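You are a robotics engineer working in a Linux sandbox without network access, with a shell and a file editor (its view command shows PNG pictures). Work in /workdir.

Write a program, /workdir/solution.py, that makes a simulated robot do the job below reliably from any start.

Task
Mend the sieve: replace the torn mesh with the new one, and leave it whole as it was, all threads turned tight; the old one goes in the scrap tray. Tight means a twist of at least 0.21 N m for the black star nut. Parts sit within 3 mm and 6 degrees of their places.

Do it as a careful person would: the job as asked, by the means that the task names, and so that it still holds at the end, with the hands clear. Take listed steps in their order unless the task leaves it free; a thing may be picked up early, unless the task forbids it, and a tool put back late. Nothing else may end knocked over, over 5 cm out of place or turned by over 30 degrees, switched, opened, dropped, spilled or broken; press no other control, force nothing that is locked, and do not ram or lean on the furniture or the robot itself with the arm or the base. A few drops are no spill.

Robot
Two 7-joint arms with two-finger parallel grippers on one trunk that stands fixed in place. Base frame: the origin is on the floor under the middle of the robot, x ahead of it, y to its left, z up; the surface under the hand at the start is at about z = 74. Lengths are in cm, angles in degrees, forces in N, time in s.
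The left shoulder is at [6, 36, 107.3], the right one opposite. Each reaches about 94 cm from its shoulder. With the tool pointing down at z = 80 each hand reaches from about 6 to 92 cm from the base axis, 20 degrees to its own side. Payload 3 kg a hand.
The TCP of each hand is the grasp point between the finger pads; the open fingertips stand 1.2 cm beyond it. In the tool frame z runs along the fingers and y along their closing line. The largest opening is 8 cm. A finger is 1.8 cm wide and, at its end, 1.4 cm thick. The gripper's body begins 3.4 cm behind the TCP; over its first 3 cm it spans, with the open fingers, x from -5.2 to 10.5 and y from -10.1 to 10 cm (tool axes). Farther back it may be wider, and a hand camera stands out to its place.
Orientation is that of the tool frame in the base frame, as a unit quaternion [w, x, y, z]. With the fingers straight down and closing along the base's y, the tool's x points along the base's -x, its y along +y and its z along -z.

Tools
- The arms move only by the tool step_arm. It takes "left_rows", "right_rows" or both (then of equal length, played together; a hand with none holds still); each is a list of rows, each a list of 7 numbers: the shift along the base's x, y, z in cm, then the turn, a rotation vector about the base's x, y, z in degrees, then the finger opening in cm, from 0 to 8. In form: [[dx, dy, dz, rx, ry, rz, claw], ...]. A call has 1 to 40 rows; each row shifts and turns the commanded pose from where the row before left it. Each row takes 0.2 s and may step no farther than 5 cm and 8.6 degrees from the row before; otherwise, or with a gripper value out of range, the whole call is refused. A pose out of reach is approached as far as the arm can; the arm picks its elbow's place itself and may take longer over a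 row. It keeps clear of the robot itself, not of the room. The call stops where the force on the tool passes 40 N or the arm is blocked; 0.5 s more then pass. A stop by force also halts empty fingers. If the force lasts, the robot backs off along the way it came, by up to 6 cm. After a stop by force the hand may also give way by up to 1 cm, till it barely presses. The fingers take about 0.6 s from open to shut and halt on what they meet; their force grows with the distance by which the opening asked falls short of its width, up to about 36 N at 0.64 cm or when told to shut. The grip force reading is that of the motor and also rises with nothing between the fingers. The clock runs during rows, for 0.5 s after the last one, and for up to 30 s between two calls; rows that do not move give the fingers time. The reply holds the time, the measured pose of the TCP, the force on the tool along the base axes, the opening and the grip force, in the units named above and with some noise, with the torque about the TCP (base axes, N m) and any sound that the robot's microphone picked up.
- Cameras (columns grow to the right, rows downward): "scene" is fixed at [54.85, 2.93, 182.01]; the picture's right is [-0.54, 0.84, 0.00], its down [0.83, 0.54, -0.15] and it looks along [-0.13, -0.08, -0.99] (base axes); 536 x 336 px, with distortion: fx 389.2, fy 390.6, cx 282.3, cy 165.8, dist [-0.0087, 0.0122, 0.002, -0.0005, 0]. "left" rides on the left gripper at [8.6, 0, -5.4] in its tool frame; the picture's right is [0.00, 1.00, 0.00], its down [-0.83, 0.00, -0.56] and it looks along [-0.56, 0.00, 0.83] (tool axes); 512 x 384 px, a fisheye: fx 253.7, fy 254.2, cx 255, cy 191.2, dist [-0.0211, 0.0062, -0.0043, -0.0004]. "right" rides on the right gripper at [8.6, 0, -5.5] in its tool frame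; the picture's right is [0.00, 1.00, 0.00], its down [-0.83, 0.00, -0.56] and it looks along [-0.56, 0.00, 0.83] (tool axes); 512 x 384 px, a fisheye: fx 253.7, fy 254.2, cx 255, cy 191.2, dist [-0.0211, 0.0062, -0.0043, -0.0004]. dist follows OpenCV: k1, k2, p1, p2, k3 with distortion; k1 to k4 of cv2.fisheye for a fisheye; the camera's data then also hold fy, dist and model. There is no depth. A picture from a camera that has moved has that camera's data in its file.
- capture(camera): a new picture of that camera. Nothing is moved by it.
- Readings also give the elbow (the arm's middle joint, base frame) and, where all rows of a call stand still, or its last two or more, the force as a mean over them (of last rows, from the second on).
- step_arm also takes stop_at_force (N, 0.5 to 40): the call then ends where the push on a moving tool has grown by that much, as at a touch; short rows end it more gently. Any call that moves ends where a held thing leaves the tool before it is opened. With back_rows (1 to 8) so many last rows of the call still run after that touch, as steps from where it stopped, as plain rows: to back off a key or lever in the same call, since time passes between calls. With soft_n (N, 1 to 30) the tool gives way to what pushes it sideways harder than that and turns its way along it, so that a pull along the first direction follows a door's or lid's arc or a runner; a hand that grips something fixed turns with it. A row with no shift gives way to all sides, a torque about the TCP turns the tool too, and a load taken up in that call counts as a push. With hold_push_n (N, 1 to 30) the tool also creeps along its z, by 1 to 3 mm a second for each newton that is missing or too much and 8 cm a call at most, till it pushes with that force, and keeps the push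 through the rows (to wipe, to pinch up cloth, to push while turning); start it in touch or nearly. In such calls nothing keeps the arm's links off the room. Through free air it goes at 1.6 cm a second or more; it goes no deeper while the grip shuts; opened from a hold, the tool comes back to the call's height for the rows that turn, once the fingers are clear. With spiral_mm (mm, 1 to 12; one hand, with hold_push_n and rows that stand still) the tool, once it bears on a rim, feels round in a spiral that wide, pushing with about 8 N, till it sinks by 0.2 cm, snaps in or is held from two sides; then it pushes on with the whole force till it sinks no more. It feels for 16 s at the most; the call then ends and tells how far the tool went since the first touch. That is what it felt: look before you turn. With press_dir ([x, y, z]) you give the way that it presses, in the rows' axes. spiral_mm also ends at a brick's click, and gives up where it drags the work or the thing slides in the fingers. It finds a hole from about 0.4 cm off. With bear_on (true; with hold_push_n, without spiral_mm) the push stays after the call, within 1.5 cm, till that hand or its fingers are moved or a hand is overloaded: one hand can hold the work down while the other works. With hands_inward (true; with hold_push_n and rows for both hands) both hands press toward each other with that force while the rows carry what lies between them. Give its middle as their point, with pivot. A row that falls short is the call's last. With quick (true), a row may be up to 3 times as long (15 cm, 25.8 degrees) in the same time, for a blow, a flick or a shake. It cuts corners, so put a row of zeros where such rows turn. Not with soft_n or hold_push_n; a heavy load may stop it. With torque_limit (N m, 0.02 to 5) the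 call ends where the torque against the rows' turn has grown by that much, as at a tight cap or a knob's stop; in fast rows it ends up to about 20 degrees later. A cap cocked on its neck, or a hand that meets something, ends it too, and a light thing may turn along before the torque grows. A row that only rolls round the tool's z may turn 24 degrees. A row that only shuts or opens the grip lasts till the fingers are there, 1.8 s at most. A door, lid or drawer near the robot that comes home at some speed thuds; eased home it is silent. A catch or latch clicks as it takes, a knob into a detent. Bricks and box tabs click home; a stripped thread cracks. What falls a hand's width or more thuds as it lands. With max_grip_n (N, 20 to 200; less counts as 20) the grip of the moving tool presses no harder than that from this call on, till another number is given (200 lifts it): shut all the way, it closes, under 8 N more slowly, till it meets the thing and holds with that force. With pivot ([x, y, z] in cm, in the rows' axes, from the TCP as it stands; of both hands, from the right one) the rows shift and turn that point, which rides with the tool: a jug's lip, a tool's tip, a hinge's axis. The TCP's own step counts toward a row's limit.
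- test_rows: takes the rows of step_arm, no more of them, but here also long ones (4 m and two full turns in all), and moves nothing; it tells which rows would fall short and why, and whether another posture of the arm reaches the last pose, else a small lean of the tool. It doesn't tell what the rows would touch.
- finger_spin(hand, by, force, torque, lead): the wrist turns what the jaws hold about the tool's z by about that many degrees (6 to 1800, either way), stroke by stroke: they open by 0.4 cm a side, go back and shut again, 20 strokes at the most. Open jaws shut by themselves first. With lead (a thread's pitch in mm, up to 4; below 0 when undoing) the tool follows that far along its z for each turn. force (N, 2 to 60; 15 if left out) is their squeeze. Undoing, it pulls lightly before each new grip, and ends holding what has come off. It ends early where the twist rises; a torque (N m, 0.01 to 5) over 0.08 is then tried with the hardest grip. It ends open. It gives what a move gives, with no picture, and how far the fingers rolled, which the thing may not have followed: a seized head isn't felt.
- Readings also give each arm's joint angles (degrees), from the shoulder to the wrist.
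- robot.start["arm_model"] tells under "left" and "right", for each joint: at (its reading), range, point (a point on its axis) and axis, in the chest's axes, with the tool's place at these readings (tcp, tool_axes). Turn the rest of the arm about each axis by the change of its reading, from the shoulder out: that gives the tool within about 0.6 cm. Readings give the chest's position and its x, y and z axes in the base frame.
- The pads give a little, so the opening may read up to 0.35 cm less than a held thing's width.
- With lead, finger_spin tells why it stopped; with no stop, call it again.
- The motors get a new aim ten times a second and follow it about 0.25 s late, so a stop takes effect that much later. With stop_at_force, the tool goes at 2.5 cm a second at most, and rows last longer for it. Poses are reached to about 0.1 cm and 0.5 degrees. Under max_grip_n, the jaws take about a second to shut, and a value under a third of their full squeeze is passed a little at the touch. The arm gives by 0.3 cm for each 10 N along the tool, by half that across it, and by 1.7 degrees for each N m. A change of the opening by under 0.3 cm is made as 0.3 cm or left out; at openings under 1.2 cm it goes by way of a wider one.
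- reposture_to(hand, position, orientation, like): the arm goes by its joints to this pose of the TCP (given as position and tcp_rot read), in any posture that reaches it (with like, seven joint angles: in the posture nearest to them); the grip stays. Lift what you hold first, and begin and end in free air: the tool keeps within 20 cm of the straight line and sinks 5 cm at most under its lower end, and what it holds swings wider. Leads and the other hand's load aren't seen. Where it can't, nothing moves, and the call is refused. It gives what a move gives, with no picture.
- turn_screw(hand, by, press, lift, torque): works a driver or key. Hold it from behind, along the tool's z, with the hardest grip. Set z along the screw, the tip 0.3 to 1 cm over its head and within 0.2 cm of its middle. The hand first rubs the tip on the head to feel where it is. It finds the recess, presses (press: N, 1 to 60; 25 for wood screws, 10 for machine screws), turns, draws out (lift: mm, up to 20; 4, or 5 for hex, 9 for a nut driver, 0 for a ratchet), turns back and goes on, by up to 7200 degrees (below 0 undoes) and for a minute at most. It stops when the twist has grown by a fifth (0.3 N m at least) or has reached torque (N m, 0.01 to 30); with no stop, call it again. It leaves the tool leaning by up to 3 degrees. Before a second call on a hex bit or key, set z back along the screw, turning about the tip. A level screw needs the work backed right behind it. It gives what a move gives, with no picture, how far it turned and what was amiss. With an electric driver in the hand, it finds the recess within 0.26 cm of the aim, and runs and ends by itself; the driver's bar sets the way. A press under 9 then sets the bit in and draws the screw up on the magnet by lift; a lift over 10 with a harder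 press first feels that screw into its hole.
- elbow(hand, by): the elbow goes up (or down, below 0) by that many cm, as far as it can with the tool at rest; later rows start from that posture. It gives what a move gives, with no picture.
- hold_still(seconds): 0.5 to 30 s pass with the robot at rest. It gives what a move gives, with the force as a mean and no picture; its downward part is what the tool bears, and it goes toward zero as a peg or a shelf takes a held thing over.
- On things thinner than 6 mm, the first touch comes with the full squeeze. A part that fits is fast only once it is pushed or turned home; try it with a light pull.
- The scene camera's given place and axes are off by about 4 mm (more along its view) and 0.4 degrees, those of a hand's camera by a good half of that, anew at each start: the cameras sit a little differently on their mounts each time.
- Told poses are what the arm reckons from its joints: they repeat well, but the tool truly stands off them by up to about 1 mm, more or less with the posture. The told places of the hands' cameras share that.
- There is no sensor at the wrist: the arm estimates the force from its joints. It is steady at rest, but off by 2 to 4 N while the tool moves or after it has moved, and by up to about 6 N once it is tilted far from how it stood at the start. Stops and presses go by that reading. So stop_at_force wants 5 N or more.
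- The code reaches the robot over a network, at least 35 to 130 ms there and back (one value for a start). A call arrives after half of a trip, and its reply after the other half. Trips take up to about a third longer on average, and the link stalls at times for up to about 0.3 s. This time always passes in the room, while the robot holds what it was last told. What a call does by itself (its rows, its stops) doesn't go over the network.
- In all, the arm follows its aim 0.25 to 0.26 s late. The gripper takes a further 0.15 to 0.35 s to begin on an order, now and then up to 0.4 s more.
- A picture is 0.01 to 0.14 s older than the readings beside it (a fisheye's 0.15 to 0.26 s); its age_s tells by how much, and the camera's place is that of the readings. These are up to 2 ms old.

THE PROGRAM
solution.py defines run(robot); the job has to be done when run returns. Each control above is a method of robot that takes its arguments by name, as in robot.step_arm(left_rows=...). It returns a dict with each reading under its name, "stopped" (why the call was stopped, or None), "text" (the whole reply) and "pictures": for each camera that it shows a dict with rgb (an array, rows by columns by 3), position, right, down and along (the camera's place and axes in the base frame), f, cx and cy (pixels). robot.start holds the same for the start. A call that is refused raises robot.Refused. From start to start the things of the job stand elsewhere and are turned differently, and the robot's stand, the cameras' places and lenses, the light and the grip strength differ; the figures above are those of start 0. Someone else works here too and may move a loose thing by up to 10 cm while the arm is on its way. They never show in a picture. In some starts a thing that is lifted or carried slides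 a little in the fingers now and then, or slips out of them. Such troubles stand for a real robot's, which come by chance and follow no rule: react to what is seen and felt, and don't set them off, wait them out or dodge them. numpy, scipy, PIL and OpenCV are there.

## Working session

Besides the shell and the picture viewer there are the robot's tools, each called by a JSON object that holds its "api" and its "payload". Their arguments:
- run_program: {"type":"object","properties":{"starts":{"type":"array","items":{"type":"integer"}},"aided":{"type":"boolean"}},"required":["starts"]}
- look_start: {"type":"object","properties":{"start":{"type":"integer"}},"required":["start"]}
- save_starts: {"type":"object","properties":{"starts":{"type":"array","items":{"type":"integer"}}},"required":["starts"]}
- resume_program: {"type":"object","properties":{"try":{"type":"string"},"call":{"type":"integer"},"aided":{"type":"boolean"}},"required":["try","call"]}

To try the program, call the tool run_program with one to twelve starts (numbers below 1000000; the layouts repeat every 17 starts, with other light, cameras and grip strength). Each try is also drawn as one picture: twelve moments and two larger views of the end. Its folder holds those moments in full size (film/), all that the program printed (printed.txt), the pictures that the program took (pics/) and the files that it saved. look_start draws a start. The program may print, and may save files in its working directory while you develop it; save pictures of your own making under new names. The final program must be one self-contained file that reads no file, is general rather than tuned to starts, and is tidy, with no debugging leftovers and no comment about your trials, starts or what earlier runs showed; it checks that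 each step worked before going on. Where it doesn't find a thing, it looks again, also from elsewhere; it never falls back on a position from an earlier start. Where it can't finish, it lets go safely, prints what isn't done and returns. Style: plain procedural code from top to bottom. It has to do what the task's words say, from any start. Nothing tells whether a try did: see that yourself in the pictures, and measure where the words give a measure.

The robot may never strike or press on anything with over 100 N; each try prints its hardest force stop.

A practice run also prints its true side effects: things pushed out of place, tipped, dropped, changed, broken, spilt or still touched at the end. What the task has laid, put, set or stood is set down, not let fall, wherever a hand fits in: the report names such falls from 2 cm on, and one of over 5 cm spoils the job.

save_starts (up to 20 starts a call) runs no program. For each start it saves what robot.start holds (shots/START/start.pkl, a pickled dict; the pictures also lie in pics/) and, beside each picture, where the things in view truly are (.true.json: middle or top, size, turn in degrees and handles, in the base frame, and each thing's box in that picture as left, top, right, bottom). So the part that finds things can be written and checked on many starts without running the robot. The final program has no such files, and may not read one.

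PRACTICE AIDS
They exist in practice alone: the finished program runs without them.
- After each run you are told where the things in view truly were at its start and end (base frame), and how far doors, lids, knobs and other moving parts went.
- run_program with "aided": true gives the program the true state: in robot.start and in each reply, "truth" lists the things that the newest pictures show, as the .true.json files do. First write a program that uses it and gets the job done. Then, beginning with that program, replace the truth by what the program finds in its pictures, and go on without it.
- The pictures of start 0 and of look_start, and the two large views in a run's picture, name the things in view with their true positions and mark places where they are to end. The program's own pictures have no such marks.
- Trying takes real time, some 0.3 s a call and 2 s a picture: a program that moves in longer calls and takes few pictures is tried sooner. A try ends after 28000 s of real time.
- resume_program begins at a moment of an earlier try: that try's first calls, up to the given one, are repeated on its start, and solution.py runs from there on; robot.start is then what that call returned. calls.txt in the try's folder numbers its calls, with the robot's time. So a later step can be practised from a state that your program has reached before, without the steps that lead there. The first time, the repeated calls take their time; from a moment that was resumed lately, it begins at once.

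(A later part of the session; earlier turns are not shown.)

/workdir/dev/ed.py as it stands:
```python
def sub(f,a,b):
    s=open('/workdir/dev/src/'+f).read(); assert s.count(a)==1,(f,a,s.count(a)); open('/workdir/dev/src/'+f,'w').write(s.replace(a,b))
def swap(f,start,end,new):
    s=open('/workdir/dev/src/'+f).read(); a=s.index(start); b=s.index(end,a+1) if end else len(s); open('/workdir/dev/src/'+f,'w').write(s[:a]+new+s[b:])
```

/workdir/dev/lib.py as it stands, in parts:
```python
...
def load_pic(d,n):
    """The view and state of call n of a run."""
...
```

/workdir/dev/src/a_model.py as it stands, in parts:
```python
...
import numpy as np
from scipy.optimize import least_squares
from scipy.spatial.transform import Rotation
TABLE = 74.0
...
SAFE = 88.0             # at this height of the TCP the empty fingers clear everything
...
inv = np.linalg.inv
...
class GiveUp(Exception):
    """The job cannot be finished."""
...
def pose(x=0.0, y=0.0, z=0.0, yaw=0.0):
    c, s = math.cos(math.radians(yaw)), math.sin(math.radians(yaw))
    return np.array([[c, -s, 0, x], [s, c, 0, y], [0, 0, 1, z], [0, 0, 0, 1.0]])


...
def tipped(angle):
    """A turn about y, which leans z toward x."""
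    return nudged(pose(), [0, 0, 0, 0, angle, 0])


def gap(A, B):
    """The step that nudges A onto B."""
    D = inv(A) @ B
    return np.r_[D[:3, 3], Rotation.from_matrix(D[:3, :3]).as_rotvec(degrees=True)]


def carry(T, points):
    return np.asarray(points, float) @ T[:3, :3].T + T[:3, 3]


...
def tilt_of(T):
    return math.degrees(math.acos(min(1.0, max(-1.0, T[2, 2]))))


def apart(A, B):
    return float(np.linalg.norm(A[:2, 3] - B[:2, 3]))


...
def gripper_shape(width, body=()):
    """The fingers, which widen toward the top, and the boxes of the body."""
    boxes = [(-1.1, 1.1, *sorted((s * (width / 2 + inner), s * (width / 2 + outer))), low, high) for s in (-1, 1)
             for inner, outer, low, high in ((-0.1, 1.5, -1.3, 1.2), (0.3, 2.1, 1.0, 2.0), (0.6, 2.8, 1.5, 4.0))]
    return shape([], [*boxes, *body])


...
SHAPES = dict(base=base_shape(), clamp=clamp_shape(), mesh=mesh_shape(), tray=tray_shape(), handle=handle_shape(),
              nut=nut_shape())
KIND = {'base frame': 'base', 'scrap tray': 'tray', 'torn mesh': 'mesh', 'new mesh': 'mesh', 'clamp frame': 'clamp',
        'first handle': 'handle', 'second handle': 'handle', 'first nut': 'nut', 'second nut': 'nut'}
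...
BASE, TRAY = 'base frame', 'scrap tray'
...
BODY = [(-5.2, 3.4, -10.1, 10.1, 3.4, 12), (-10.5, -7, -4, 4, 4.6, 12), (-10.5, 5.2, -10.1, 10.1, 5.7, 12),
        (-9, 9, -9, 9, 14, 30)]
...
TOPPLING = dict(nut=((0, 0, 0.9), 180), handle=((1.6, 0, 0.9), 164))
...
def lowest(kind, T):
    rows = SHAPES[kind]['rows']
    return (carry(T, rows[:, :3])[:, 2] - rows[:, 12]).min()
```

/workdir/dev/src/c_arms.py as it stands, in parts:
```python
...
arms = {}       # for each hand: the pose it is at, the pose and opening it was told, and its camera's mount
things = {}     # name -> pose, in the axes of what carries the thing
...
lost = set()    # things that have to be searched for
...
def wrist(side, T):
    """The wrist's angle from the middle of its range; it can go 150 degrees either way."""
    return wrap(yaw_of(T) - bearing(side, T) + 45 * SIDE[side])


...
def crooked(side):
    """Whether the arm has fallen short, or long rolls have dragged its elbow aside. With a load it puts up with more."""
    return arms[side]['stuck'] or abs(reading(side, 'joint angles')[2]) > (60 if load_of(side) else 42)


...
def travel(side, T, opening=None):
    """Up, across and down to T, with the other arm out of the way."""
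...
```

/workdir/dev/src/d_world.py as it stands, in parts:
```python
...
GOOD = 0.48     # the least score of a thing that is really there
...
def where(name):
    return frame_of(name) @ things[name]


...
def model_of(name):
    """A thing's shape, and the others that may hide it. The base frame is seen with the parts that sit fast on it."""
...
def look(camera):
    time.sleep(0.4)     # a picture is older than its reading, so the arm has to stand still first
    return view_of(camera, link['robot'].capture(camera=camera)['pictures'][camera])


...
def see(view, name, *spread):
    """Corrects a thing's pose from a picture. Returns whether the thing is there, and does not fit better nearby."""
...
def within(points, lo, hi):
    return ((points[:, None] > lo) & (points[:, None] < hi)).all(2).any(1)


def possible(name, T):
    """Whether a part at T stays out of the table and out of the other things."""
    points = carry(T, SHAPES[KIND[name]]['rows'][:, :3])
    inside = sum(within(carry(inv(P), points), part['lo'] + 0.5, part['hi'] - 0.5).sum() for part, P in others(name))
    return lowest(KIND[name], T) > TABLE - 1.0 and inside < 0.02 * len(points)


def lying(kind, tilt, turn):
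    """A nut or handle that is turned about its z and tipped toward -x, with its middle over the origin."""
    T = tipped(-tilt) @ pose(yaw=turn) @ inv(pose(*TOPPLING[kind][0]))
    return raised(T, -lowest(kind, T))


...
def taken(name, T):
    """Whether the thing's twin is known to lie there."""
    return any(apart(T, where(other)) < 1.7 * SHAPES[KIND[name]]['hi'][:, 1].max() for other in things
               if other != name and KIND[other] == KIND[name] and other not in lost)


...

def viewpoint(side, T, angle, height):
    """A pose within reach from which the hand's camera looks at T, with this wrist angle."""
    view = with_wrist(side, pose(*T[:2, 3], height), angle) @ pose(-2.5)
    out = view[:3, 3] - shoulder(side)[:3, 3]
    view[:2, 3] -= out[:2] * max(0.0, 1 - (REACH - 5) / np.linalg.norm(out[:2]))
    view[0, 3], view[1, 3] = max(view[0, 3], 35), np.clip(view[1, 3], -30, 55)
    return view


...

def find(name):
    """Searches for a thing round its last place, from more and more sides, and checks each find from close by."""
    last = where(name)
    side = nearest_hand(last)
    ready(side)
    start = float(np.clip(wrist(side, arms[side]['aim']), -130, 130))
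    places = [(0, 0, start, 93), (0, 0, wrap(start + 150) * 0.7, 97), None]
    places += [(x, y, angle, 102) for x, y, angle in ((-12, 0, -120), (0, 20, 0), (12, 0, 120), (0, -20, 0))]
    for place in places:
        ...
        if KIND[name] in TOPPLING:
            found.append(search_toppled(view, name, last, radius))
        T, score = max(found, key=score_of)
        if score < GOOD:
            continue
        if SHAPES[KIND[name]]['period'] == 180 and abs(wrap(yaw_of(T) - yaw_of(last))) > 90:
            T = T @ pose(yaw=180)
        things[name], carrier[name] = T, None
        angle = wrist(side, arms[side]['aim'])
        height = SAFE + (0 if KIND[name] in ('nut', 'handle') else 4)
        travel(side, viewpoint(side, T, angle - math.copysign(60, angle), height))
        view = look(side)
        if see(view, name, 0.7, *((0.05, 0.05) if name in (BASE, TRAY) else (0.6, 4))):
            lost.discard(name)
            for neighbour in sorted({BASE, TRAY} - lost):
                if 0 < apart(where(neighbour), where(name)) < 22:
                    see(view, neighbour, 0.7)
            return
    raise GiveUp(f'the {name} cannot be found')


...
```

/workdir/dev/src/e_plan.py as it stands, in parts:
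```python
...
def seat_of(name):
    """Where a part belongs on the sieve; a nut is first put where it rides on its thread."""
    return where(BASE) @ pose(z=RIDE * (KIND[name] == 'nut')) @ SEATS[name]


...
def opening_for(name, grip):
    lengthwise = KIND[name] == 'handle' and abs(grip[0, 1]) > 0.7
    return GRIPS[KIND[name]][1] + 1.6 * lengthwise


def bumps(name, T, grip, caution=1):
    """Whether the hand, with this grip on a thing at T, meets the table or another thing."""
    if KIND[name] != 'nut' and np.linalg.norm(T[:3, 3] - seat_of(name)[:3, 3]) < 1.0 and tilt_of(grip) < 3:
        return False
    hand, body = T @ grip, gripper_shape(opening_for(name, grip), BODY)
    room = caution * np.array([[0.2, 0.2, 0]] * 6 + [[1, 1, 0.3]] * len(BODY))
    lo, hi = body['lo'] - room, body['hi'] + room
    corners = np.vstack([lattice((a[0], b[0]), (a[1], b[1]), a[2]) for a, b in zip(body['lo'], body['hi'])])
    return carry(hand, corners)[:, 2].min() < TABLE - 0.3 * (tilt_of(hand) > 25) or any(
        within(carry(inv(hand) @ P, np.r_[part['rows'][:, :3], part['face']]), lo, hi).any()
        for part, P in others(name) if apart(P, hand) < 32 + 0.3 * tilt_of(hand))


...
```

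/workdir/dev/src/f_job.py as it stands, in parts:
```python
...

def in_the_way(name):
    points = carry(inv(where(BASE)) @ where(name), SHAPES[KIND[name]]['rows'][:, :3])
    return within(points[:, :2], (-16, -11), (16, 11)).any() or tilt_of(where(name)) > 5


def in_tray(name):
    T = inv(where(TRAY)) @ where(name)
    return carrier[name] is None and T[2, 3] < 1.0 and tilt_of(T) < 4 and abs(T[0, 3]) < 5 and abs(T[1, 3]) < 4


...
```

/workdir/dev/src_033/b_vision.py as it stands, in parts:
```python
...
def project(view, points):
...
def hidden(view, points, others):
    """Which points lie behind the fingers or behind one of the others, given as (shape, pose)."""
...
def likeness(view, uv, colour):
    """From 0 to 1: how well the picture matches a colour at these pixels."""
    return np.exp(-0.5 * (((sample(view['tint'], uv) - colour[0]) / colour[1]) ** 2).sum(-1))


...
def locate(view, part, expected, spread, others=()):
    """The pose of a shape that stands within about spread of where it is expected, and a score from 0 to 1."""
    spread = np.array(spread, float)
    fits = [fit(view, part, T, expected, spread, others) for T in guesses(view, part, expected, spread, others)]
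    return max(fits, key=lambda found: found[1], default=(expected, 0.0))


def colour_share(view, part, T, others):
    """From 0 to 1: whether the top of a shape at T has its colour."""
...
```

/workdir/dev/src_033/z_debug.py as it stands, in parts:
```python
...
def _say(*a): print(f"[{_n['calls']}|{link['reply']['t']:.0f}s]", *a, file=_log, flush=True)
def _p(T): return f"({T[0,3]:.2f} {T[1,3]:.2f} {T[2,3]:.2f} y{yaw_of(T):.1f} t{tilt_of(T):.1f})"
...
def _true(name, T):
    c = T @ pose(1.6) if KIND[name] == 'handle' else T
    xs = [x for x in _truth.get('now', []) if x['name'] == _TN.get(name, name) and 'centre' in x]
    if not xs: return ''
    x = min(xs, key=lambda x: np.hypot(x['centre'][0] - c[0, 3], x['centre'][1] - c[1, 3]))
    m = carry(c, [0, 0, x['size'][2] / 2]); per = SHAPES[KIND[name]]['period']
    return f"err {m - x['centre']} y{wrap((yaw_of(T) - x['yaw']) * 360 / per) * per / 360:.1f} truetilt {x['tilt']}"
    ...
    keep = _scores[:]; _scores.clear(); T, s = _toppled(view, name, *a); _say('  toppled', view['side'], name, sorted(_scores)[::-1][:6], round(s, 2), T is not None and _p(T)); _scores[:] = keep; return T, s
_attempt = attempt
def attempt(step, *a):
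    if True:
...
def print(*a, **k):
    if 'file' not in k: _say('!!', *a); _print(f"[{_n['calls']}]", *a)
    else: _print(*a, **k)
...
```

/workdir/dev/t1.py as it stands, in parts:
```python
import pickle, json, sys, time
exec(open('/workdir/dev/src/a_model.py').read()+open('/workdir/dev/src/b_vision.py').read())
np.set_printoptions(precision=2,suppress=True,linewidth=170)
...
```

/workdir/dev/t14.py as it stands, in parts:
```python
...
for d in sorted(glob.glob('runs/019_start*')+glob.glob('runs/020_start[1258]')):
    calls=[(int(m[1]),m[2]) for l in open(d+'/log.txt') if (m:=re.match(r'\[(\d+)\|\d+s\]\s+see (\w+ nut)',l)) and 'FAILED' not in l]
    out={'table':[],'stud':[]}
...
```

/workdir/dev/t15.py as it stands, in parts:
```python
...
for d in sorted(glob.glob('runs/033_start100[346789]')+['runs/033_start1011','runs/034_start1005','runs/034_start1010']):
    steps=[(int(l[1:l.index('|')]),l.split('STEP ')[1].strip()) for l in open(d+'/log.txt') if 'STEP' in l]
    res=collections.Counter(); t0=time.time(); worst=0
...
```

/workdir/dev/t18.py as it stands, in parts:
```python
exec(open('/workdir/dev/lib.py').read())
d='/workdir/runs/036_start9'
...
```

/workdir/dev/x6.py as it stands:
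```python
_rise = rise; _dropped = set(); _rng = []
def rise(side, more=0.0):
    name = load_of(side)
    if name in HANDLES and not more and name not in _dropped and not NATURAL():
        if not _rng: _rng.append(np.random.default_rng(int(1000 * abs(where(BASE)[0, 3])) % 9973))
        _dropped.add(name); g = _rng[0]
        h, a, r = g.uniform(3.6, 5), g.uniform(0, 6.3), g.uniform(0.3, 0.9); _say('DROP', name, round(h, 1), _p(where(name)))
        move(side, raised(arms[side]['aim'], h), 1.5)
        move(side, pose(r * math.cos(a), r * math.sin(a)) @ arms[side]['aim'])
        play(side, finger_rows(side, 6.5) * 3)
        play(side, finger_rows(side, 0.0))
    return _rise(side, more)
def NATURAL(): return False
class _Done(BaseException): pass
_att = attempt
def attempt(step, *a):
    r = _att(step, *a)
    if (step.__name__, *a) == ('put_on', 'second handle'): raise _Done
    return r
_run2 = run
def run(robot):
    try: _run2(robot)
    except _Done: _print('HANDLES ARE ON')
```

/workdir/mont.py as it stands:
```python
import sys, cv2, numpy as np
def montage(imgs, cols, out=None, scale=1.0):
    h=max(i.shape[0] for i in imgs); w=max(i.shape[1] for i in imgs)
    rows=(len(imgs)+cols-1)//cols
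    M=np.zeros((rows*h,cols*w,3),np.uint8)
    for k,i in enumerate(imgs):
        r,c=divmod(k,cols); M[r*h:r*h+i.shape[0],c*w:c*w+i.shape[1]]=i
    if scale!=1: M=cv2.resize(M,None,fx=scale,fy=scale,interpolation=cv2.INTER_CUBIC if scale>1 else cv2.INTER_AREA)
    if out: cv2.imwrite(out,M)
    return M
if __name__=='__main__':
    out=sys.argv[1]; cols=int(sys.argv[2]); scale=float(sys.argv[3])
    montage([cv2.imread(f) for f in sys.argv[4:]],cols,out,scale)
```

```bash
cd /workdir && cp -r dev/src dev/src_036 && cat > dev/t19.py <<'E'
exec(open('/workdir/dev/lib.py').read())
import re
from scipy.ndimage import gaussian_filter
def make_out(views, name):
    kind, steps = KIND[name], np.arange(-6, 6, 0.4)
    part, hiders = model_of(name)
    points = np.stack(np.meshgrid(steps, steps, steps), -1).reshape(-1, 3) + (*where(name)[:2, 3], TABLE + 6)
    patch = np.min([likeness(view, project(view, points.reshape(900, -1, 3)), part['colour']).ravel()
                    * ~hidden(view, points, hiders) for view in views], 0)
    middle = points[gaussian_filter(patch.reshape((len(steps),) * 3), part['hi'][:, 1].max() / 0.7).argmax()]
    ways = [(tilt, turn) for tilt in (35, 65, 90, 125) for turn in range(0, part['period'], 90)]
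    poses = [pose(*middle, yaw) @ tipped(-tilt) @ pose(yaw=turn) @ inv(pose(*TOPPLING[kind][0]))
             for tilt, turn in [(0, 0), *ways, (TOPPLING[kind][1], 0)] for yaw in range(0, 360, 30)]
    spread = np.array([0.6, 0.6, 0.6, 12, 12, 12])
    rough = [found for view in views for found in sorted((locate(view, part, T, spread, hiders) for T in poses), key=score_of)[-6:]]
    found = []
    for T, _ in [(where(name), 0), *rough]:
        for share in (1, 0.4, 0.15):
            scores = []
            for view in views:
                T, score = locate(view, part, T, share * spread, hiders)
                scores.append(score)
        found.append((T, np.mean(scores)*possible(name,T)))
    return sorted(found, key=score_of)[::-1], middle
cases=[]
for d in sorted(glob.glob('/workdir/runs/03[3-6]_start*')):
    L=open(d+'/log.txt').read().split('\n'); seen=[]
    for i,l in enumerate(L):
        m=re.match(r'\[(\d+)\|.*toppled (left|right) (\w+ \w+)',l)
        if m:
            for l2 in L[i+1:i+9]:
                m2=re.match(r'\[(\d+)\|\d+s\]\s+see '+m[3]+'.*truetilt (\d+)',l2)
                if m2:
                    if seen.count((m[3],m2[2]))<2: cases.append((d,int(m[1]),int(m2[1]),m[3],l2))
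                    seen.append((m[3],m2[2])); break
k=int(sys.argv[1])
for d,a,b,name,l in cases[k::2]:
    va=load_pic(d,a); vb=load_pic(d,b); t=time.time()
    found,middle=make_out([va,vb],name); T,s=found[0]
    xs=[x for x in vb['truth'] if 'handle' in x['name']]; c=carry(T,[1.6,0,1.4])
    x=min(xs,key=lambda x:np.linalg.norm(x['centre']-c))
    rival=next((f[1] for f in found if np.linalg.norm(gap(T,f[0])[3:])>15),0)
    print(d[14:],a,f'{s:.2f} rival {rival:.2f} tilt {tilt_of(T):.0f}/{x["tilt"]} err',c-x['centre'],'mid',middle-x['centre'],f'{time.time()-t:.0f}s | old',re.sub(r'.*handle ','',l)[:95],flush=True)
E
(OMP_NUM_THREADS=1 timeout 560 python dev/t19.py 0 > /tmp/a0.txt 2>&1 &) ; OMP_NUM_THREADS=1 timeout 560 python dev/t19.py 1 > /tmp/a1.txt 2>&1; sleep 5; cat /tmp/a0.txt /tmp/a1.txt | sort
```

```text
  m2=re.match(r'\[(\d+)\|\d+s\]\s+see '+m[3]+'.*truetilt (\d+)',l2)
  m2=re.match(r'\[(\d+)\|\d+s\]\s+see '+m[3]+'.*truetilt (\d+)',l2)
/workdir/dev/t19.py:32: SyntaxWarning: invalid escape sequence '\d'
/workdir/dev/t19.py:32: SyntaxWarning: invalid escape sequence '\d'
035_start0 195 0.89 rival 0.00 tilt 90/90 err [ 0.16 -0.08 -0.12] mid [-1.68  0.44 -2.5 ] 33s | old [0.9] (68.67 19.93 76.37 y159.3 t90.3) err [ 0.17 -0.09 -0.13] y0.3 truetilt 90 
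035_start0 232 0.82 rival 0.34 tilt 90/90 err [ 0.13  0.   -0.07] mid [-0.55  1.63 -2.5 ] 27s | old [0.77] (61.76 -19.11 76.41 y113.0 t89.7) err [ 0.13  0.01 -0.08] y-0.0 truetilt 90 
035_start1 190 0.86 rival 0.71 tilt 162/164 err [ 0.11  0.05 -0.12] mid [ 0.52  0.37 -0.2 ] 29s | old [0.86] (59.57 31.61 76.48 y165.3 t162.5) err [ 0.16  0.06 -0.18] y178.3 truetilt 164 
035_start1 206 0.90 rival 0.78 tilt 162/162 err [ 0.11 -0.15 -0.04] mid [ 0.6  -1.26 -1.4 ] 30s | old [0.89] (59.31 29.69 76.27 y-126.1 t161.7) err [ 0.13 -0.17 -0.07] y-100.1 truetilt 162 
035_start1 232 0.89 rival 0.80 tilt 164/164 err [ 0.01 -0.05 -0.07] mid [ 0.09 -0.32 -0.9 ] 26s | old [0.88] (43.18 25.81 75.75 y165.0 t164.4) err [ 0.01 -0.05 -0.07] y-178.0 truetilt 164 
035_start1 285 0.89 rival 0.85 tilt 149/149 err [ 0.07 -0.12 -0.02] mid [-0.29  0.28  1.2 ] 26s | old [0.77] (54.14 -4.88 77.58 y80.5 t30.8) err [0.18 0.58 1.16] y0.5 truetilt 149 
035_start1 326 0.88 rival 0.77 tilt 165/164 err [ 0.01 -0.1  -0.06] mid [-0.15 -0.43 -0.9 ] 25s | old [0.93] (41.02 12.87 75.70 y169.4 t163.3) err [ 0.03 -0.13 -0.08] y178.4 truetilt 164 
035_start2 193 0.49 rival 0.49 tilt 69/9 err [-2.07 10.91 -3.03] mid [-0.25 10.96 -4.1 ] 21s | old [0.5] (59.27 9.42 83.28 y-0.1 t8.1) err [-1.52  4.6   3.47] y93.9 truetilt 9 
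035_start2 202 0.38 rival 0.36 tilt 38/145 err [ -4.06 -15.24   6.79] mid [ -1.26 -15.88   8.6 ] 22s | old [0.44] (60.14 23.72 82.44 y90.9 t9.2) err [ -6.77 -12.89   7.05] y-169.1 truetilt 145 FAILED
035_start2 208 0.75 rival 0.58 tilt 149/145 err [ 0.09 -0.08 -0.11] mid [-0.16 -0.39  1.  ] 21s | old [0.89] (67.39 39.97 77.17 y87.3 t145.6) err [ 0.09 -0.12 -0.09] y-172.7 truetilt 145 
035_start2 245 0.90 rival 0.00 tilt 0/0 err [-0.03 -0.04 -0.01] mid [-0.61  0.75 -1.4 ] 23s | old [0.97] (57.21 -3.08 73.97 y135.2 t0.2) err [-0.02 -0.05 -0.03] y0.2 truetilt 0 
035_start3 183 0.83 rival 0.70 tilt 90/90 err [ 0.09  0.07 -0.04] mid [ 0.92 -0.5  -2.5 ] 23s | old [0.84] (50.37 25.24 76.46 y50.6 t90.4) err [ 0.09  0.07 -0.04] y-0.4 truetilt 90 
035_start3 236 0.91 rival 0.69 tilt 1/0 err [ 0.05 -0.02 -0.14] mid [-0.26  1.5  -1.4 ] 24s | old [0.87] (69.12 -4.00 73.86 y-45.5 t0.8) err [ 0.04 -0.02 -0.13] y-0.5 truetilt 0 
035_start4 204 0.82 rival 0.00 tilt 0/0 err [-0.11  0.01 -0.02] mid [-0.7  -0.28 -1.4 ] 22s | old [0.89] (47.43 20.56 73.95 y9.0 t0.3) err [-0.1   0.01 -0.04] y-0.0 truetilt 0 
035_start4 241 0.78 rival 0.73 tilt 163/164 err [ 0.01 -0.11 -0.14] mid [-1.35 -0.17 -0.9 ] 27s | old [0.8] (46.53 -18.67 75.87 y141.9 t161.7) err [ 0.09 -0.19 -0.27] y157.9 truetilt 164 
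035_start5 190 0.33 rival 0.21 tilt 12/7 err [-2.59  3.57  3.15] mid [-10.06  -1.86  -2.1 ] 23s | old [0.43] (56.04 8.44 82.96 y21.9 t1.5) err [-2.61  4.75  3.09] y88.9 truetilt 7 FAILED
035_start5 196 0.48 rival 0.39 tilt 60/7 err [-3.04  3.79  1.15] mid [-1.6   2.18  2.3 ] 30s | old [0.0] (64.50 2.88 74.64 y-70.9 t1.0) err [ 4.9  -2.94 -5.28] y-3.9 truetilt 7 FAILED
035_start6 195 0.93 rival 0.66 tilt 0/0 err [ 0.11  0.03 -0.05] mid [ 2.1  -0.08 -1.4 ] 27s | old [0.9] (57.32 33.41 73.94 y175.4 t0.5) err [ 0.11  0.03 -0.07] y-0.6 truetilt 0 
035_start6 232 0.87 rival 0.00 tilt 1/0 err [ 0.12 -0.02 -0.09] mid [ 0.75 -0.95 -1.4 ] 24s | old [0.86] (64.55 3.42 73.87 y-24.8 t0.3) err [ 0.11 -0.04 -0.13] y0.2 truetilt 0 
035_start7 179 0.84 rival 0.53 tilt 1/0 err [ 0.   -0.09 -0.14] mid [ 1.51  0.29 -1.4 ] 27s | old [0.89] (48.71 30.10 73.86 y-168.3 t1.3) err [ 0.01 -0.11 -0.17] y0.7 truetilt 0 
035_start7 216 0.82 rival 0.77 tilt 164/164 err [-0.04 -0.18 -0.13] mid [ 0.11 -0.02 -0.9 ] 29s | old [0.86] (80.23 8.77 75.65 y68.0 t163.7) err [-0.05 -0.2  -0.14] y-178.0 truetilt 164 
036_start0 195 0.95 rival 0.00 tilt 89/90 err [ 0.19 -0.04 -0.17] mid [-1.44  0.84 -2.5 ] 28s | old [0.93] (74.72 21.00 76.34 y153.9 t89.3) err [ 0.19 -0.04 -0.14] y-0.1 truetilt 90 
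036_start0 217 0.85 rival 0.00 tilt 0/0 err [ 0.15 -0.09 -0.08] mid [ 0.66 -0.56 -1.4 ] 32s | old [0.83] (45.70 17.56 73.93 y147.9 t0.3) err [ 0.15 -0.08 -0.07] y-0.1 truetilt 0 
036_start0 237 0.74 rival 0.73 tilt 90/90 err [ 0.14 -0.07 -0.13] mid [-0.14 -0.46  0.8 ] 26s | old [0.22] (61.76 -8.56 78.35 y89.0 t35.2) err [-0.07  1.24  3.21] y176.0 truetilt 90 FAILED
036_start0 243 0.74 rival 0.64 tilt 90/90 err [ 0.15 -0.07 -0.16] mid [-0.22 -0.63 -3.2 ] 26s | old [0.74] (61.74 -8.03 78.62 y-76.4 t90.2) err [ 0.16 -0.09 -0.19] y10.6 truetilt 90 
036_start0 438 0.86 rival 0.00 tilt 0/0 err [ 0.08 -0.09 -0.06] mid [ 0.39  0.33 -1.4 ] 28s | old [0.81] (36.13 -3.70 73.91 y87.9 t0.2) err [ 0.09 -0.1  -0.09] y-0.1 truetilt 0 
036_start1 190 0.86 rival 0.73 tilt 173/174 err [ 0.08 -0.12 -0.04] mid [ 0.09 -0.77 -1.2 ] 29s | old [0.83] (65.86 31.88 76.21 y78.2 t172.1) err [ 0.13 -0.21 -0.16] y-174.8 truetilt 174 
036_start1 212 0.89 rival 0.75 tilt 164/164 err [ 0.06 -0.12 -0.14] mid [ 0.35 -0.91 -0.9 ] 28s | old [0.93] (81.44 43.76 75.65 y83.4 t164.1) err [ 0.07 -0.12 -0.16] y-174.6 truetilt 164 
036_start1 232 0.91 rival 0.85 tilt 130/128 err [ 0.12 -0.23 -0.07] mid [-0.29  0.91  1.5 ] 29s | old [0.4] (56.41 -5.19 77.81 y96.9 t5.4) err [-0.39  2.8   2.42] y-3.1 truetilt 128 FAILED
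036_start1 238 0.73 rival 0.61 tilt 128/128 err [-0.17 -0.04  0.13] mid [-0.41  1.66  1.9 ] 35s | old [0.7] (57.94 -6.79 75.27 y-86.1 t100.5) err [ 0.41  1.19 -0.36] y173.9 truetilt 128 
036_start1 323 0.32 rival 0.29 tilt 157/164 err [-2.73 -2.47  1.6 ] mid [-2.43 -2.6   2.3 ] 29s | old [0.17] (74.97 33.80 78.99 y-105.6 t8.1) err [-6.37 -9.54  5.7 ] y-3.6 truetilt 164 FAILED
036_start1 349 0.30 rival 0.30 tilt 15/164 err [-1.88 -0.94  3.27] mid [-2.05 -2.6   2.3 ] 26s | old [0.17] (74.95 33.80 79.02 y-105.6 t8.0) err [-6.39 -9.55  5.72] y-3.6 truetilt 164 FAILED
036_start10 203 0.91 rival 0.00 tilt 0/0 err [ 0.07 -0.   -0.03] mid [-0.25 -0.07 -1.4 ] 28s | old [0.92] (38.91 28.47 73.91 y19.1 t0.7) err [ 0.1  -0.01 -0.07] y0.1 truetilt 0 
036_start10 240 0.84 rival 0.41 tilt 1/0 err [ 0.15 -0.02 -0.11] mid [-0.83  0.74 -1.8 ] 41s | old [0.88] (45.94 -12.34 74.26 y54.1 t0.6) err [ 0.17 -0.03 -0.14] y0.1 truetilt 0 
036_start11 192 0.79 rival 0.00 tilt 90/90 err [ 0.05 -0.05 -0.07] mid [ 0.07 -0.15 -3.2 ] 33s | old [0.8] (41.73 32.73 78.68 y108.6 t90.1) err [ 0.09 -0.04 -0.13] y-0.4 truetilt 90 
036_start11 214 0.80 rival 0.69 tilt 90/90 err [ 0.13 -0.03 -0.18] mid [ 0.03 -1.37  1.2 ] 35s | old [0.24] (78.53 47.43 76.69 y-160.7 t18.0) err [-0.86 -0.31  0.78] y90.3 truetilt 90 FAILED
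036_start11 242 0.85 rival 0.65 tilt 163/164 err [-0.09 -0.04 -0.07] mid [ 0.42 -1.28 -0.9 ] 33s | old [0.82] (71.82 8.11 75.64 y39.0 t163.0) err [-0.12 -0.09 -0.13] y177.0 truetilt 164 
036_start11 264 0.85 rival 0.73 tilt 164/164 err [-0.06 -0.1  -0.13] mid [ 0.37  0.68 -0.9 ] 32s | old [0.82] (67.84 -7.61 75.69 y125.8 t164.4) err [-0.06 -0.1  -0.12] y176.8 truetilt 164 
036_start2 193 0.88 rival 0.00 tilt 2/0 err [-0.    0.01 -0.03] mid [ 0.8  -0.31 -1.4 ] 26s | old [0.86] (69.55 31.18 74.01 y169.6 t2.0) err [-0.01  0.02  0.01] y-1.4 truetilt 0 
```

```bash
cd /workdir && python - <<'E'
exec(open('dev/ed.py').read())
sub('a_model.py','from scipy.optimize import least_squares','from scipy.ndimage import gaussian_filter\nfrom scipy.optimize import least_squares')
sub('d_world.py','''def viewpoint(side, T, angle, height):''','''def middle_of(views, name):
    """The point near a small part's pose round which all the views show its colour."""
    (part, hiders), steps = model_of(name), np.arange(-6, 6, 0.4)
    points = np.stack(np.meshgrid(steps, steps, steps), -1).reshape(-1, 3) + (*where(name)[:2, 3], TABLE + 6)
    shares = [likeness(view, project(view, points), part['colour']) * ~hidden(view, points, hiders) for view in views]
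    patch = np.min(shares, 0).reshape((len(steps),) * 3)
    return points[gaussian_filter(patch, part['hi'][:, 1].max() / 0.7, mode='constant').argmax()]


def see_both_ways(views, name):
    """Makes out a nut or handle that lies any way up. From one side alone, it may look like its mirror image."""
    (part, hiders), (centre, upside_down), middle = model_of(name), TOPPLING[KIND[name]], middle_of(views, name)
    ways = [(tilt, turn) for tilt in (35, 65, 90, 125) for turn in range(0, part['period'], 90)]
    poses = [pose(*middle, yaw) @ tipped(-tilt) @ pose(yaw=turn) @ inv(pose(*centre))
             for tilt, turn in [(0, 0), *ways, (upside_down, 0)] for yaw in range(0, 360, 30)]
    spread = np.array([0.6, 0.6, 0.6, 12, 12, 12])
    ranked = [sorted((locate(view, part, T, spread, hiders) for T in poses), key=score_of) for view in views]
    found = []
    for T in [where(name), *(T for fits in ranked for T, _ in fits[-6:])]:
        scores = []
        for share in (1, 0.4, 0.15):
            for view in views:
                T, score = locate(view, part, T, share * spread, hiders)
                scores.append(score * colour_share(view, part, T, hiders))
        found.append((T, np.mean(scores[-len(views):]) * (possible(name, T) and not taken(name, T))))
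    things[name], score = max(found, key=score_of)
    return score > GOOD + 0.06


def viewpoint(side, T, angle, height):''')
swap('d_world.py','''        angle = wrist(side, arms[side]['aim'])
        height = SAFE''','''    raise GiveUp(f'the {name} cannot be found')''','''        if confirm(side, name):
            return lost.discard(name)
''')
sub('d_world.py','''def find(name):''','''def confirm(side, name):
    """Whether a find holds from close by. The things that it may lie against are looked at afresh, too."""
    small, angle, views = KIND[name] in TOPPLING, wrist(side, arms[side]['aim']), []
    for turn in (45, 135) if small else (60,):
        travel(side, viewpoint(side, where(name), angle - math.copysign(turn, angle), SAFE + (0 if small else 4)))
        views.append(look(side))
    for neighbour in sorted({BASE, TRAY} - lost):
        if apart(where(neighbour), where(name)) < 22:
            see(views[-1], neighbour, 0.7)
    if small:
        return see_both_ways(views, name)
    return see(views[0], name, 0.7, *((0.05, 0.05) if name in (BASE, TRAY) else (0.6, 4)))


def find(name):''')
swap('e_plan.py','''def bumps(''','''    lo, hi = body['lo'] - room''','''def bumps(name, T, grip, caution=1):
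    """Whether the hand, with this grip on a thing at T, meets the table or another thing, open or as it closes."""
    if KIND[name] != 'nut' and np.linalg.norm(T[:3, 3] - seat_of(name)[:3, 3]) < 1.0 and tilt_of(grip) < 3:
        return False
    hand, opening = T @ grip, opening_for(name, grip)
    swept = [(-1.1, 1.1, y - 0.8, y + 0.8, -1.0, 3.4) for y in (0.2 - opening / 2, opening / 2 - 0.2)]
    body = gripper_shape(opening, swept + BODY)
    room = caution * np.array([[0.2, 0.2, 0]] * 8 + [[1, 1, 0.3]] * len(BODY))
''')
swap('f_job.py','''def in_the_way(name):''','''def in_tray(name):''','''def in_the_way(name):
    """Whether a part has not come to lie flat, or lies where the meshes are to be handled."""
    points = carry(where(name), SHAPES[KIND[name]]['rows'][:, :3])
    return tilt_of(where(name)) > 5 or any(
        within(carry(inv(where(other)), points)[:, :2], (-x, -y), (x, y)).any()
        for other, x, y in ((BASE, 16, 11), (TRAY, 12, 9.5), ('new mesh', 10, 9)))


''')
sub('c_arms.py','''    """Whether the arm has fallen short, or long rolls have dragged its elbow aside. With a load it puts up with more."""''','''    """Whether the arm has fallen short, or long rolls have dragged its elbow aside. With a load, more is borne."""''')
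sub('z_debug.py','''_attempt = attempt
''','''_both = see_both_ways
def see_both_ways(views, name):
    _scores.clear(); ok = _both(views, name); _say('  both', name, sorted(zip(_scores[-78:][4::6], _scores[-78:][5::6]), key=sum)[::-1][:4], _p(where(name)), _true(name, where(name)), '' if ok else 'FAILED'); return ok
_attempt = attempt
''')
E
sed -n '/^def confirm/,/^def calibrate/p' dev/src/d_world.py; ls dev; head -30 dev/x5.py dev/x4.py
```

```text
def confirm(side, name):
    """Whether a find holds from close by. The things that it may lie against are looked at afresh, too."""
    small, angle, views = KIND[name] in TOPPLING, wrist(side, arms[side]['aim']), []
    for turn in (45, 135) if small else (60,):
        travel(side, viewpoint(side, where(name), angle - math.copysign(turn, angle), SAFE + (0 if small else 4)))
        views.append(look(side))
    for neighbour in sorted({BASE, TRAY} - lost):
        if apart(where(neighbour), where(name)) < 22:
            see(views[-1], neighbour, 0.7)
    if small:
        return see_both_ways(views, name)
    return see(views[0], name, 0.7, *((0.05, 0.05) if name in (BASE, TRAY) else (0.6, 4)))


def find(name):
    """Searches for a thing round its last place, from more and more sides, and checks each find from close by."""
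    last = where(name)
    side = nearest_hand(last)
    ready(side)
    start = float(np.clip(wrist(side, arms[side]['aim']), -130, 130))
    places = [(0, 0, start, 93), (0, 0, wrap(start + 150) * 0.7, 97), None]
    places += [(x, y, angle, 102) for x, y, angle in ((-12, 0, -120), (0, 20, 0), (12, 0, 120), (0, -20, 0))]
    for place in places:
        if place:
            travel(side, viewpoint(side, pose(*place[:2]) @ last, *place[2:]))
            view = look(side)
        else:
            rest(side)
            view = look('scene')
        radius = 16 if place is places[0] else 35
        found = [search(view, name, last, radius)]
        if found[0][1] < SURE + 0.1 and name not in (BASE, TRAY):
            found.append(search(view, name, last, 8, LEANS))
        if KIND[name] in TOPPLING:
            found.append(search_toppled(view, name, last, radius))
        T, score = max(found, key=score_of)
        if score < GOOD:
            continue
        if SHAPES[KIND[name]]['period'] == 180 and abs(wrap(yaw_of(T) - yaw_of(last))) > 90:
            T = T @ pose(yaw=180)
        things[name], carrier[name] = T, None
        if confirm(side, name):
            return lost.discard(name)
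    raise GiveUp(f'the {name} cannot be found')


def calibrate(side):
D.json
bad.pkl
base.py
cal1.py
cam.py
col1.py
dims.py
dims2.py
dims3.py
e1.py
e10.py
e11.py
e2.py
e3.py
e4.py
e5.py
e6.py
e7.py
e8.py
e9.py
ed.py
lg.sh
lib.py
res.sh
show.py
src
src_017
src_020pre
src_032
src_033
src_036
state13.pkl
sum.py
t1.py
t10.py
t11.py
t12.py
t13.py
t14.py
t15.py
t16.py
t17.py
t18.py
t19.py
t2.py
t20.py
t21.py
t3.py
t4.py
t5.py
t6.py
t7.py
t8.py
t9.py
v0.py
x1.py
x2.py
x3.py
x4.py
x5.py
x6.py
xr.py
zoom.py
==> dev/x5.py <==
_rise = rise; _dropped = set(); _rng = []
def rise(side, more=0.0):
    name = load_of(side)
    if name and KIND[name] in TOPPLING and not more:
        if not _rng: _rng.append(np.random.default_rng(int(1000 * abs(where(BASE)[0, 3])) % 9973))
        back = in_tray('torn mesh')
        if (name, back) not in _dropped:
            _dropped.add((name, back))
            if _rng[0].random() < (0.75 if back else 0.4 * (KIND[name] == 'nut')):
                h = _rng[0].uniform(6, 9); _say('DROP', name, round(h, 1), _p(where(name)))
                move(side, raised(arms[side]['aim'], h), 1.5); up = arms[side]['aim']
                if back:
                    leans = [nudged(up, [0, 0, 0, 52 * math.cos(a), 52 * math.sin(a), 0]) for a in _rng[0].uniform(0, 6.3, 40)]
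                    ok = [T for T in leans if strain(side, T) < math.inf and T[2, 0] < 0.3]
                    if ok: move(side, raised(ok[0], 4)); _say('LEAN', _p(ok[0]))
                play(side, finger_rows(side, min(8, reading(side, 'gripper_width') + 1.5)) * 3)
                move(side, up)
                play(side, finger_rows(side, 0.0))
    return _rise(side, more)

==> dev/x4.py <==
def _restore(robot, f):
    link.update(robot=robot, mishaps=0)
    s = _pk.load(open(f, 'rb'))
    if isinstance(s, dict):
        for store, k in ((arms, 'arms'), (things, 'things'), (carrier, 'carrier'), (lost, 'lost')): store.clear(); store.update(s[k])
    else:
        for store, new in zip((arms, things, carrier, lost, table, turned, tight), s): store.clear(); store.update(new)
    take_reply(robot.start)
    for arm in arms.values(): arm['aim'] = arm['at']
def rep(tag, side='left'):
    r = link['reply']; _print(tag, f"t{r['t']:.1f}", r[side+'_position'], round(yaw_of(arms[side]['at']),1), round(tilt_of(arms[side]['at']),1), r[side+'_joint angles'], r[side+'_elbow'], r[side+'_force'], (r['stopped'] or '')[:70])
def rgrip(name, tilt, turn): return pose(*TOPPLING[KIND[name]][0]) @ pose(yaw=-turn) @ tipped(tilt + ROLL) @ pose(z=0.9)
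def topple(name, tilt, turn):
    global usable
    kind = KIND[name]; grip = rgrip(name, tilt, turn)
    if not holds(name, where(name), [grip]):
        keep = usable; usable = lambda name, T: holds(name, T, [grip], 2)
        try: park(name)
        finally: usable = keep
    T = where(name); ways = holds(name, T, [grip])
    lie = lying(kind, tilt - 90, turn)
    for goals in places(name, 'left', lie):
        choice = plan(name, T, ways, goals)
        if choice: break
    side, grip, goal = choice
    _say('TOPPLE', name, tilt, turn, _p(T @ grip), _p(goal @ grip))
    pick_up(name, side, grip)
    travel(side, raised(goal, 5) @ grip); rep('over goal', side)
    try: set_down(side, name, goal)
    except Mishap as e: _say('!!', e); lost.discard(name)
```

```bash
cd /workdir && python - <<'E'
exec(open('dev/ed.py').read())
swap('d_world.py','def confirm(side, name):','def find(name):','''def confirm(side, name):
    """Checks a find from close by. If it holds, the things that it may lie against are looked at afresh, too."""
    small, angle, views = KIND[name] in TOPPLING, wrist(side, arms[side]['aim']), []
    for turn in (45, 135) if small else (60,):
        travel(side, viewpoint(side, where(name), angle - math.copysign(turn, angle), SAFE + (0 if small else 4)))
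        views.append(look(side))
    spread = (0.7, 0.05, 0.05) if name in (BASE, TRAY) else (0.7, 0.6, 4)
    if see_both_ways(views, name) if small else see(views[0], name, *spread):
        lost.discard(name)
        for neighbour in sorted({BASE, TRAY} - lost):
            if 0 < apart(where(neighbour), where(name)) < 22:
                see(views[-1], neighbour, 0.7)


''')
sub('d_world.py','''        if confirm(side, name):
            return lost.discard(name)
''','''        confirm(side, name)
        if name not in lost:
            return
''')
sub('d_world.py','''        if score < GOOD:
            continue
''','''        if score < GOOD - 0.06 * (KIND[name] == 'handle'):      # its green gives a handle away, however it lies
            continue
''')
swap('d_world.py','def possible(name, T):','def lying(','''def possible(name, T):
    """Whether a part at T stays out of the table and out of the other things, and has something to rest on."""
    points, height = carry(T, SHAPES[KIND[name]]['rows'][:, :3]), lowest(KIND[name], T) - TABLE
    inside, near = (sum(within(carry(inv(P), points), part['lo'] - margin, part['hi'] + margin).sum()
                        for part, P in others(name)) for margin in (-0.5, 1.2))
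    return height > -1.0 and inside < 0.02 * len(points) and (height < 2.0 or near > 0)


''')
E
for d in runs/0[23]*_start*; do if ! grep -q DROP $d/log.txt 2>/dev/null; then awk -v d=${d#runs/} '/STEP/{s=$3" "$4" "$5} /slipped/{print d, s}' $d/log.txt 2>/dev/null; fi; done | awk '{print $2,$3,$4}' | sort | uniq -c; ls -d runs/0[23]*_start* | wc -l; ./mk.sh dev/x6.py
```

```text
      1 put_on clamp frame
      1 put_on second handle
      1 take_off first nut
      1 take_off second handle
61
1734 solution.py
```

```bash
cd /workdir && for d in runs/0*_start*; do if ! grep -q DROP $d/log.txt 2>/dev/null; then awk -v d=${d#runs/} '/STEP/{s=$3" "$4" "$5} /!!/{ $1=""; print d, s, "|", $0}' $d/log.txt 2>/dev/null; fi; done | grep -v 'is mended' | grep '^03[0-4]\|^02[5-9]' | cut -c1-150
```

```text
028_start10 take_off first nut |  !! Stopped, as the first nut cannot be found. Not done: put the first nut aside; undo the second nut; put the second
030_start13 put_on first nut |  !! Trying again: the first nut needed another grip
030_start13 put_on first nut |  !! Trying again: the first nut needed another grip
030_start13 put_on first nut |  !! Trying again: the fingers met something over the first nut
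030_start13 put_on first nut |  !! Trying again: the fingers met something over the first nut
030_start13 put_on first nut |  !! Trying again: the fingers met something over the first nut
030_start13 put_on first nut |  !! Trying again: the fingers met something over the first nut
030_start13 put_on first nut |  !! Trying again: the fingers met something over the first nut
030_start13 put_on first nut |  !! Trying again: the fingers met something over the first nut
030_start13 put_on first nut |  !! Trying again: the fingers met something over the first nut
030_start13 put_on first nut |  !! Trying again: the fingers met something over the first nut
030_start13 put_on first nut |  !! Stopped, as a step failed again and again. Not done: put the first nut on; tighten the first nut; put the second nu
031_start13 put_on first nut |  !! Trying again: the first nut needed another grip
031_start13 put_on first nut |  !! Trying again: the first nut is not where it was
031_start13 put_on first nut |  !! Trying again: the first nut is not where it was
031_start13 put_on first nut |  !! Trying again: the first nut is not where it was
031_start13 put_on first nut |  !! Trying again: the first nut is not where it was
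031_start13 put_on first nut |  !! Trying again: the first nut is not where it was
031_start13 put_on first nut |  !! Trying again: the first nut is not where it was
031_start13 put_on first nut |  !! Trying again: the first nut is not where it was
031_start13 put_on first nut |  !! Trying again: the first nut is not where it was
031_start13 put_on first nut |  !! Trying again: the first nut is not where it was
031_start13 put_on first nut |  !! Stopped, as a step failed again and again. Not done: put the first nut on; tighten the first nut; put the second nu
032_start9 put_on second handle |  !! Trying again: the second handle needed another grip
032_start9 put_on second handle |  !! Trying again: the left hand fell short
032_start9 put_on second handle |  !! Trying again: the left hand fell short
032_start9 put_on second handle |  !! Stopped, as there is no room for the second handle. Not done: put the second handle on; put the first nut on; ti
032_start9 put_on second handle |  !! While leaving: there is no room for the second handle
033_start1005 take_off second handle |  !! Trying again: the second handle slipped out of the fingers
033_start1005 take_off second handle |  !! Stopped, as the second handle lies where it cannot be gripped. Not done: take the second handle off; take t
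033_start1008 put_on second handle |  !! Trying again: the second handle slipped out of the fingers
033_start1009 tighten first nut |  !! Trying again: stopped in row 12 (left hand): the force on the tool passed its limit at 40 N (the readings are fr
033_start1010 put_on first handle |  !! Trying again: the first handle is not where it was
033_start1010 put_on first handle |  !! Stopped, as the first handle lies where it cannot be gripped. Not done: put the first handle on; put the secon
```

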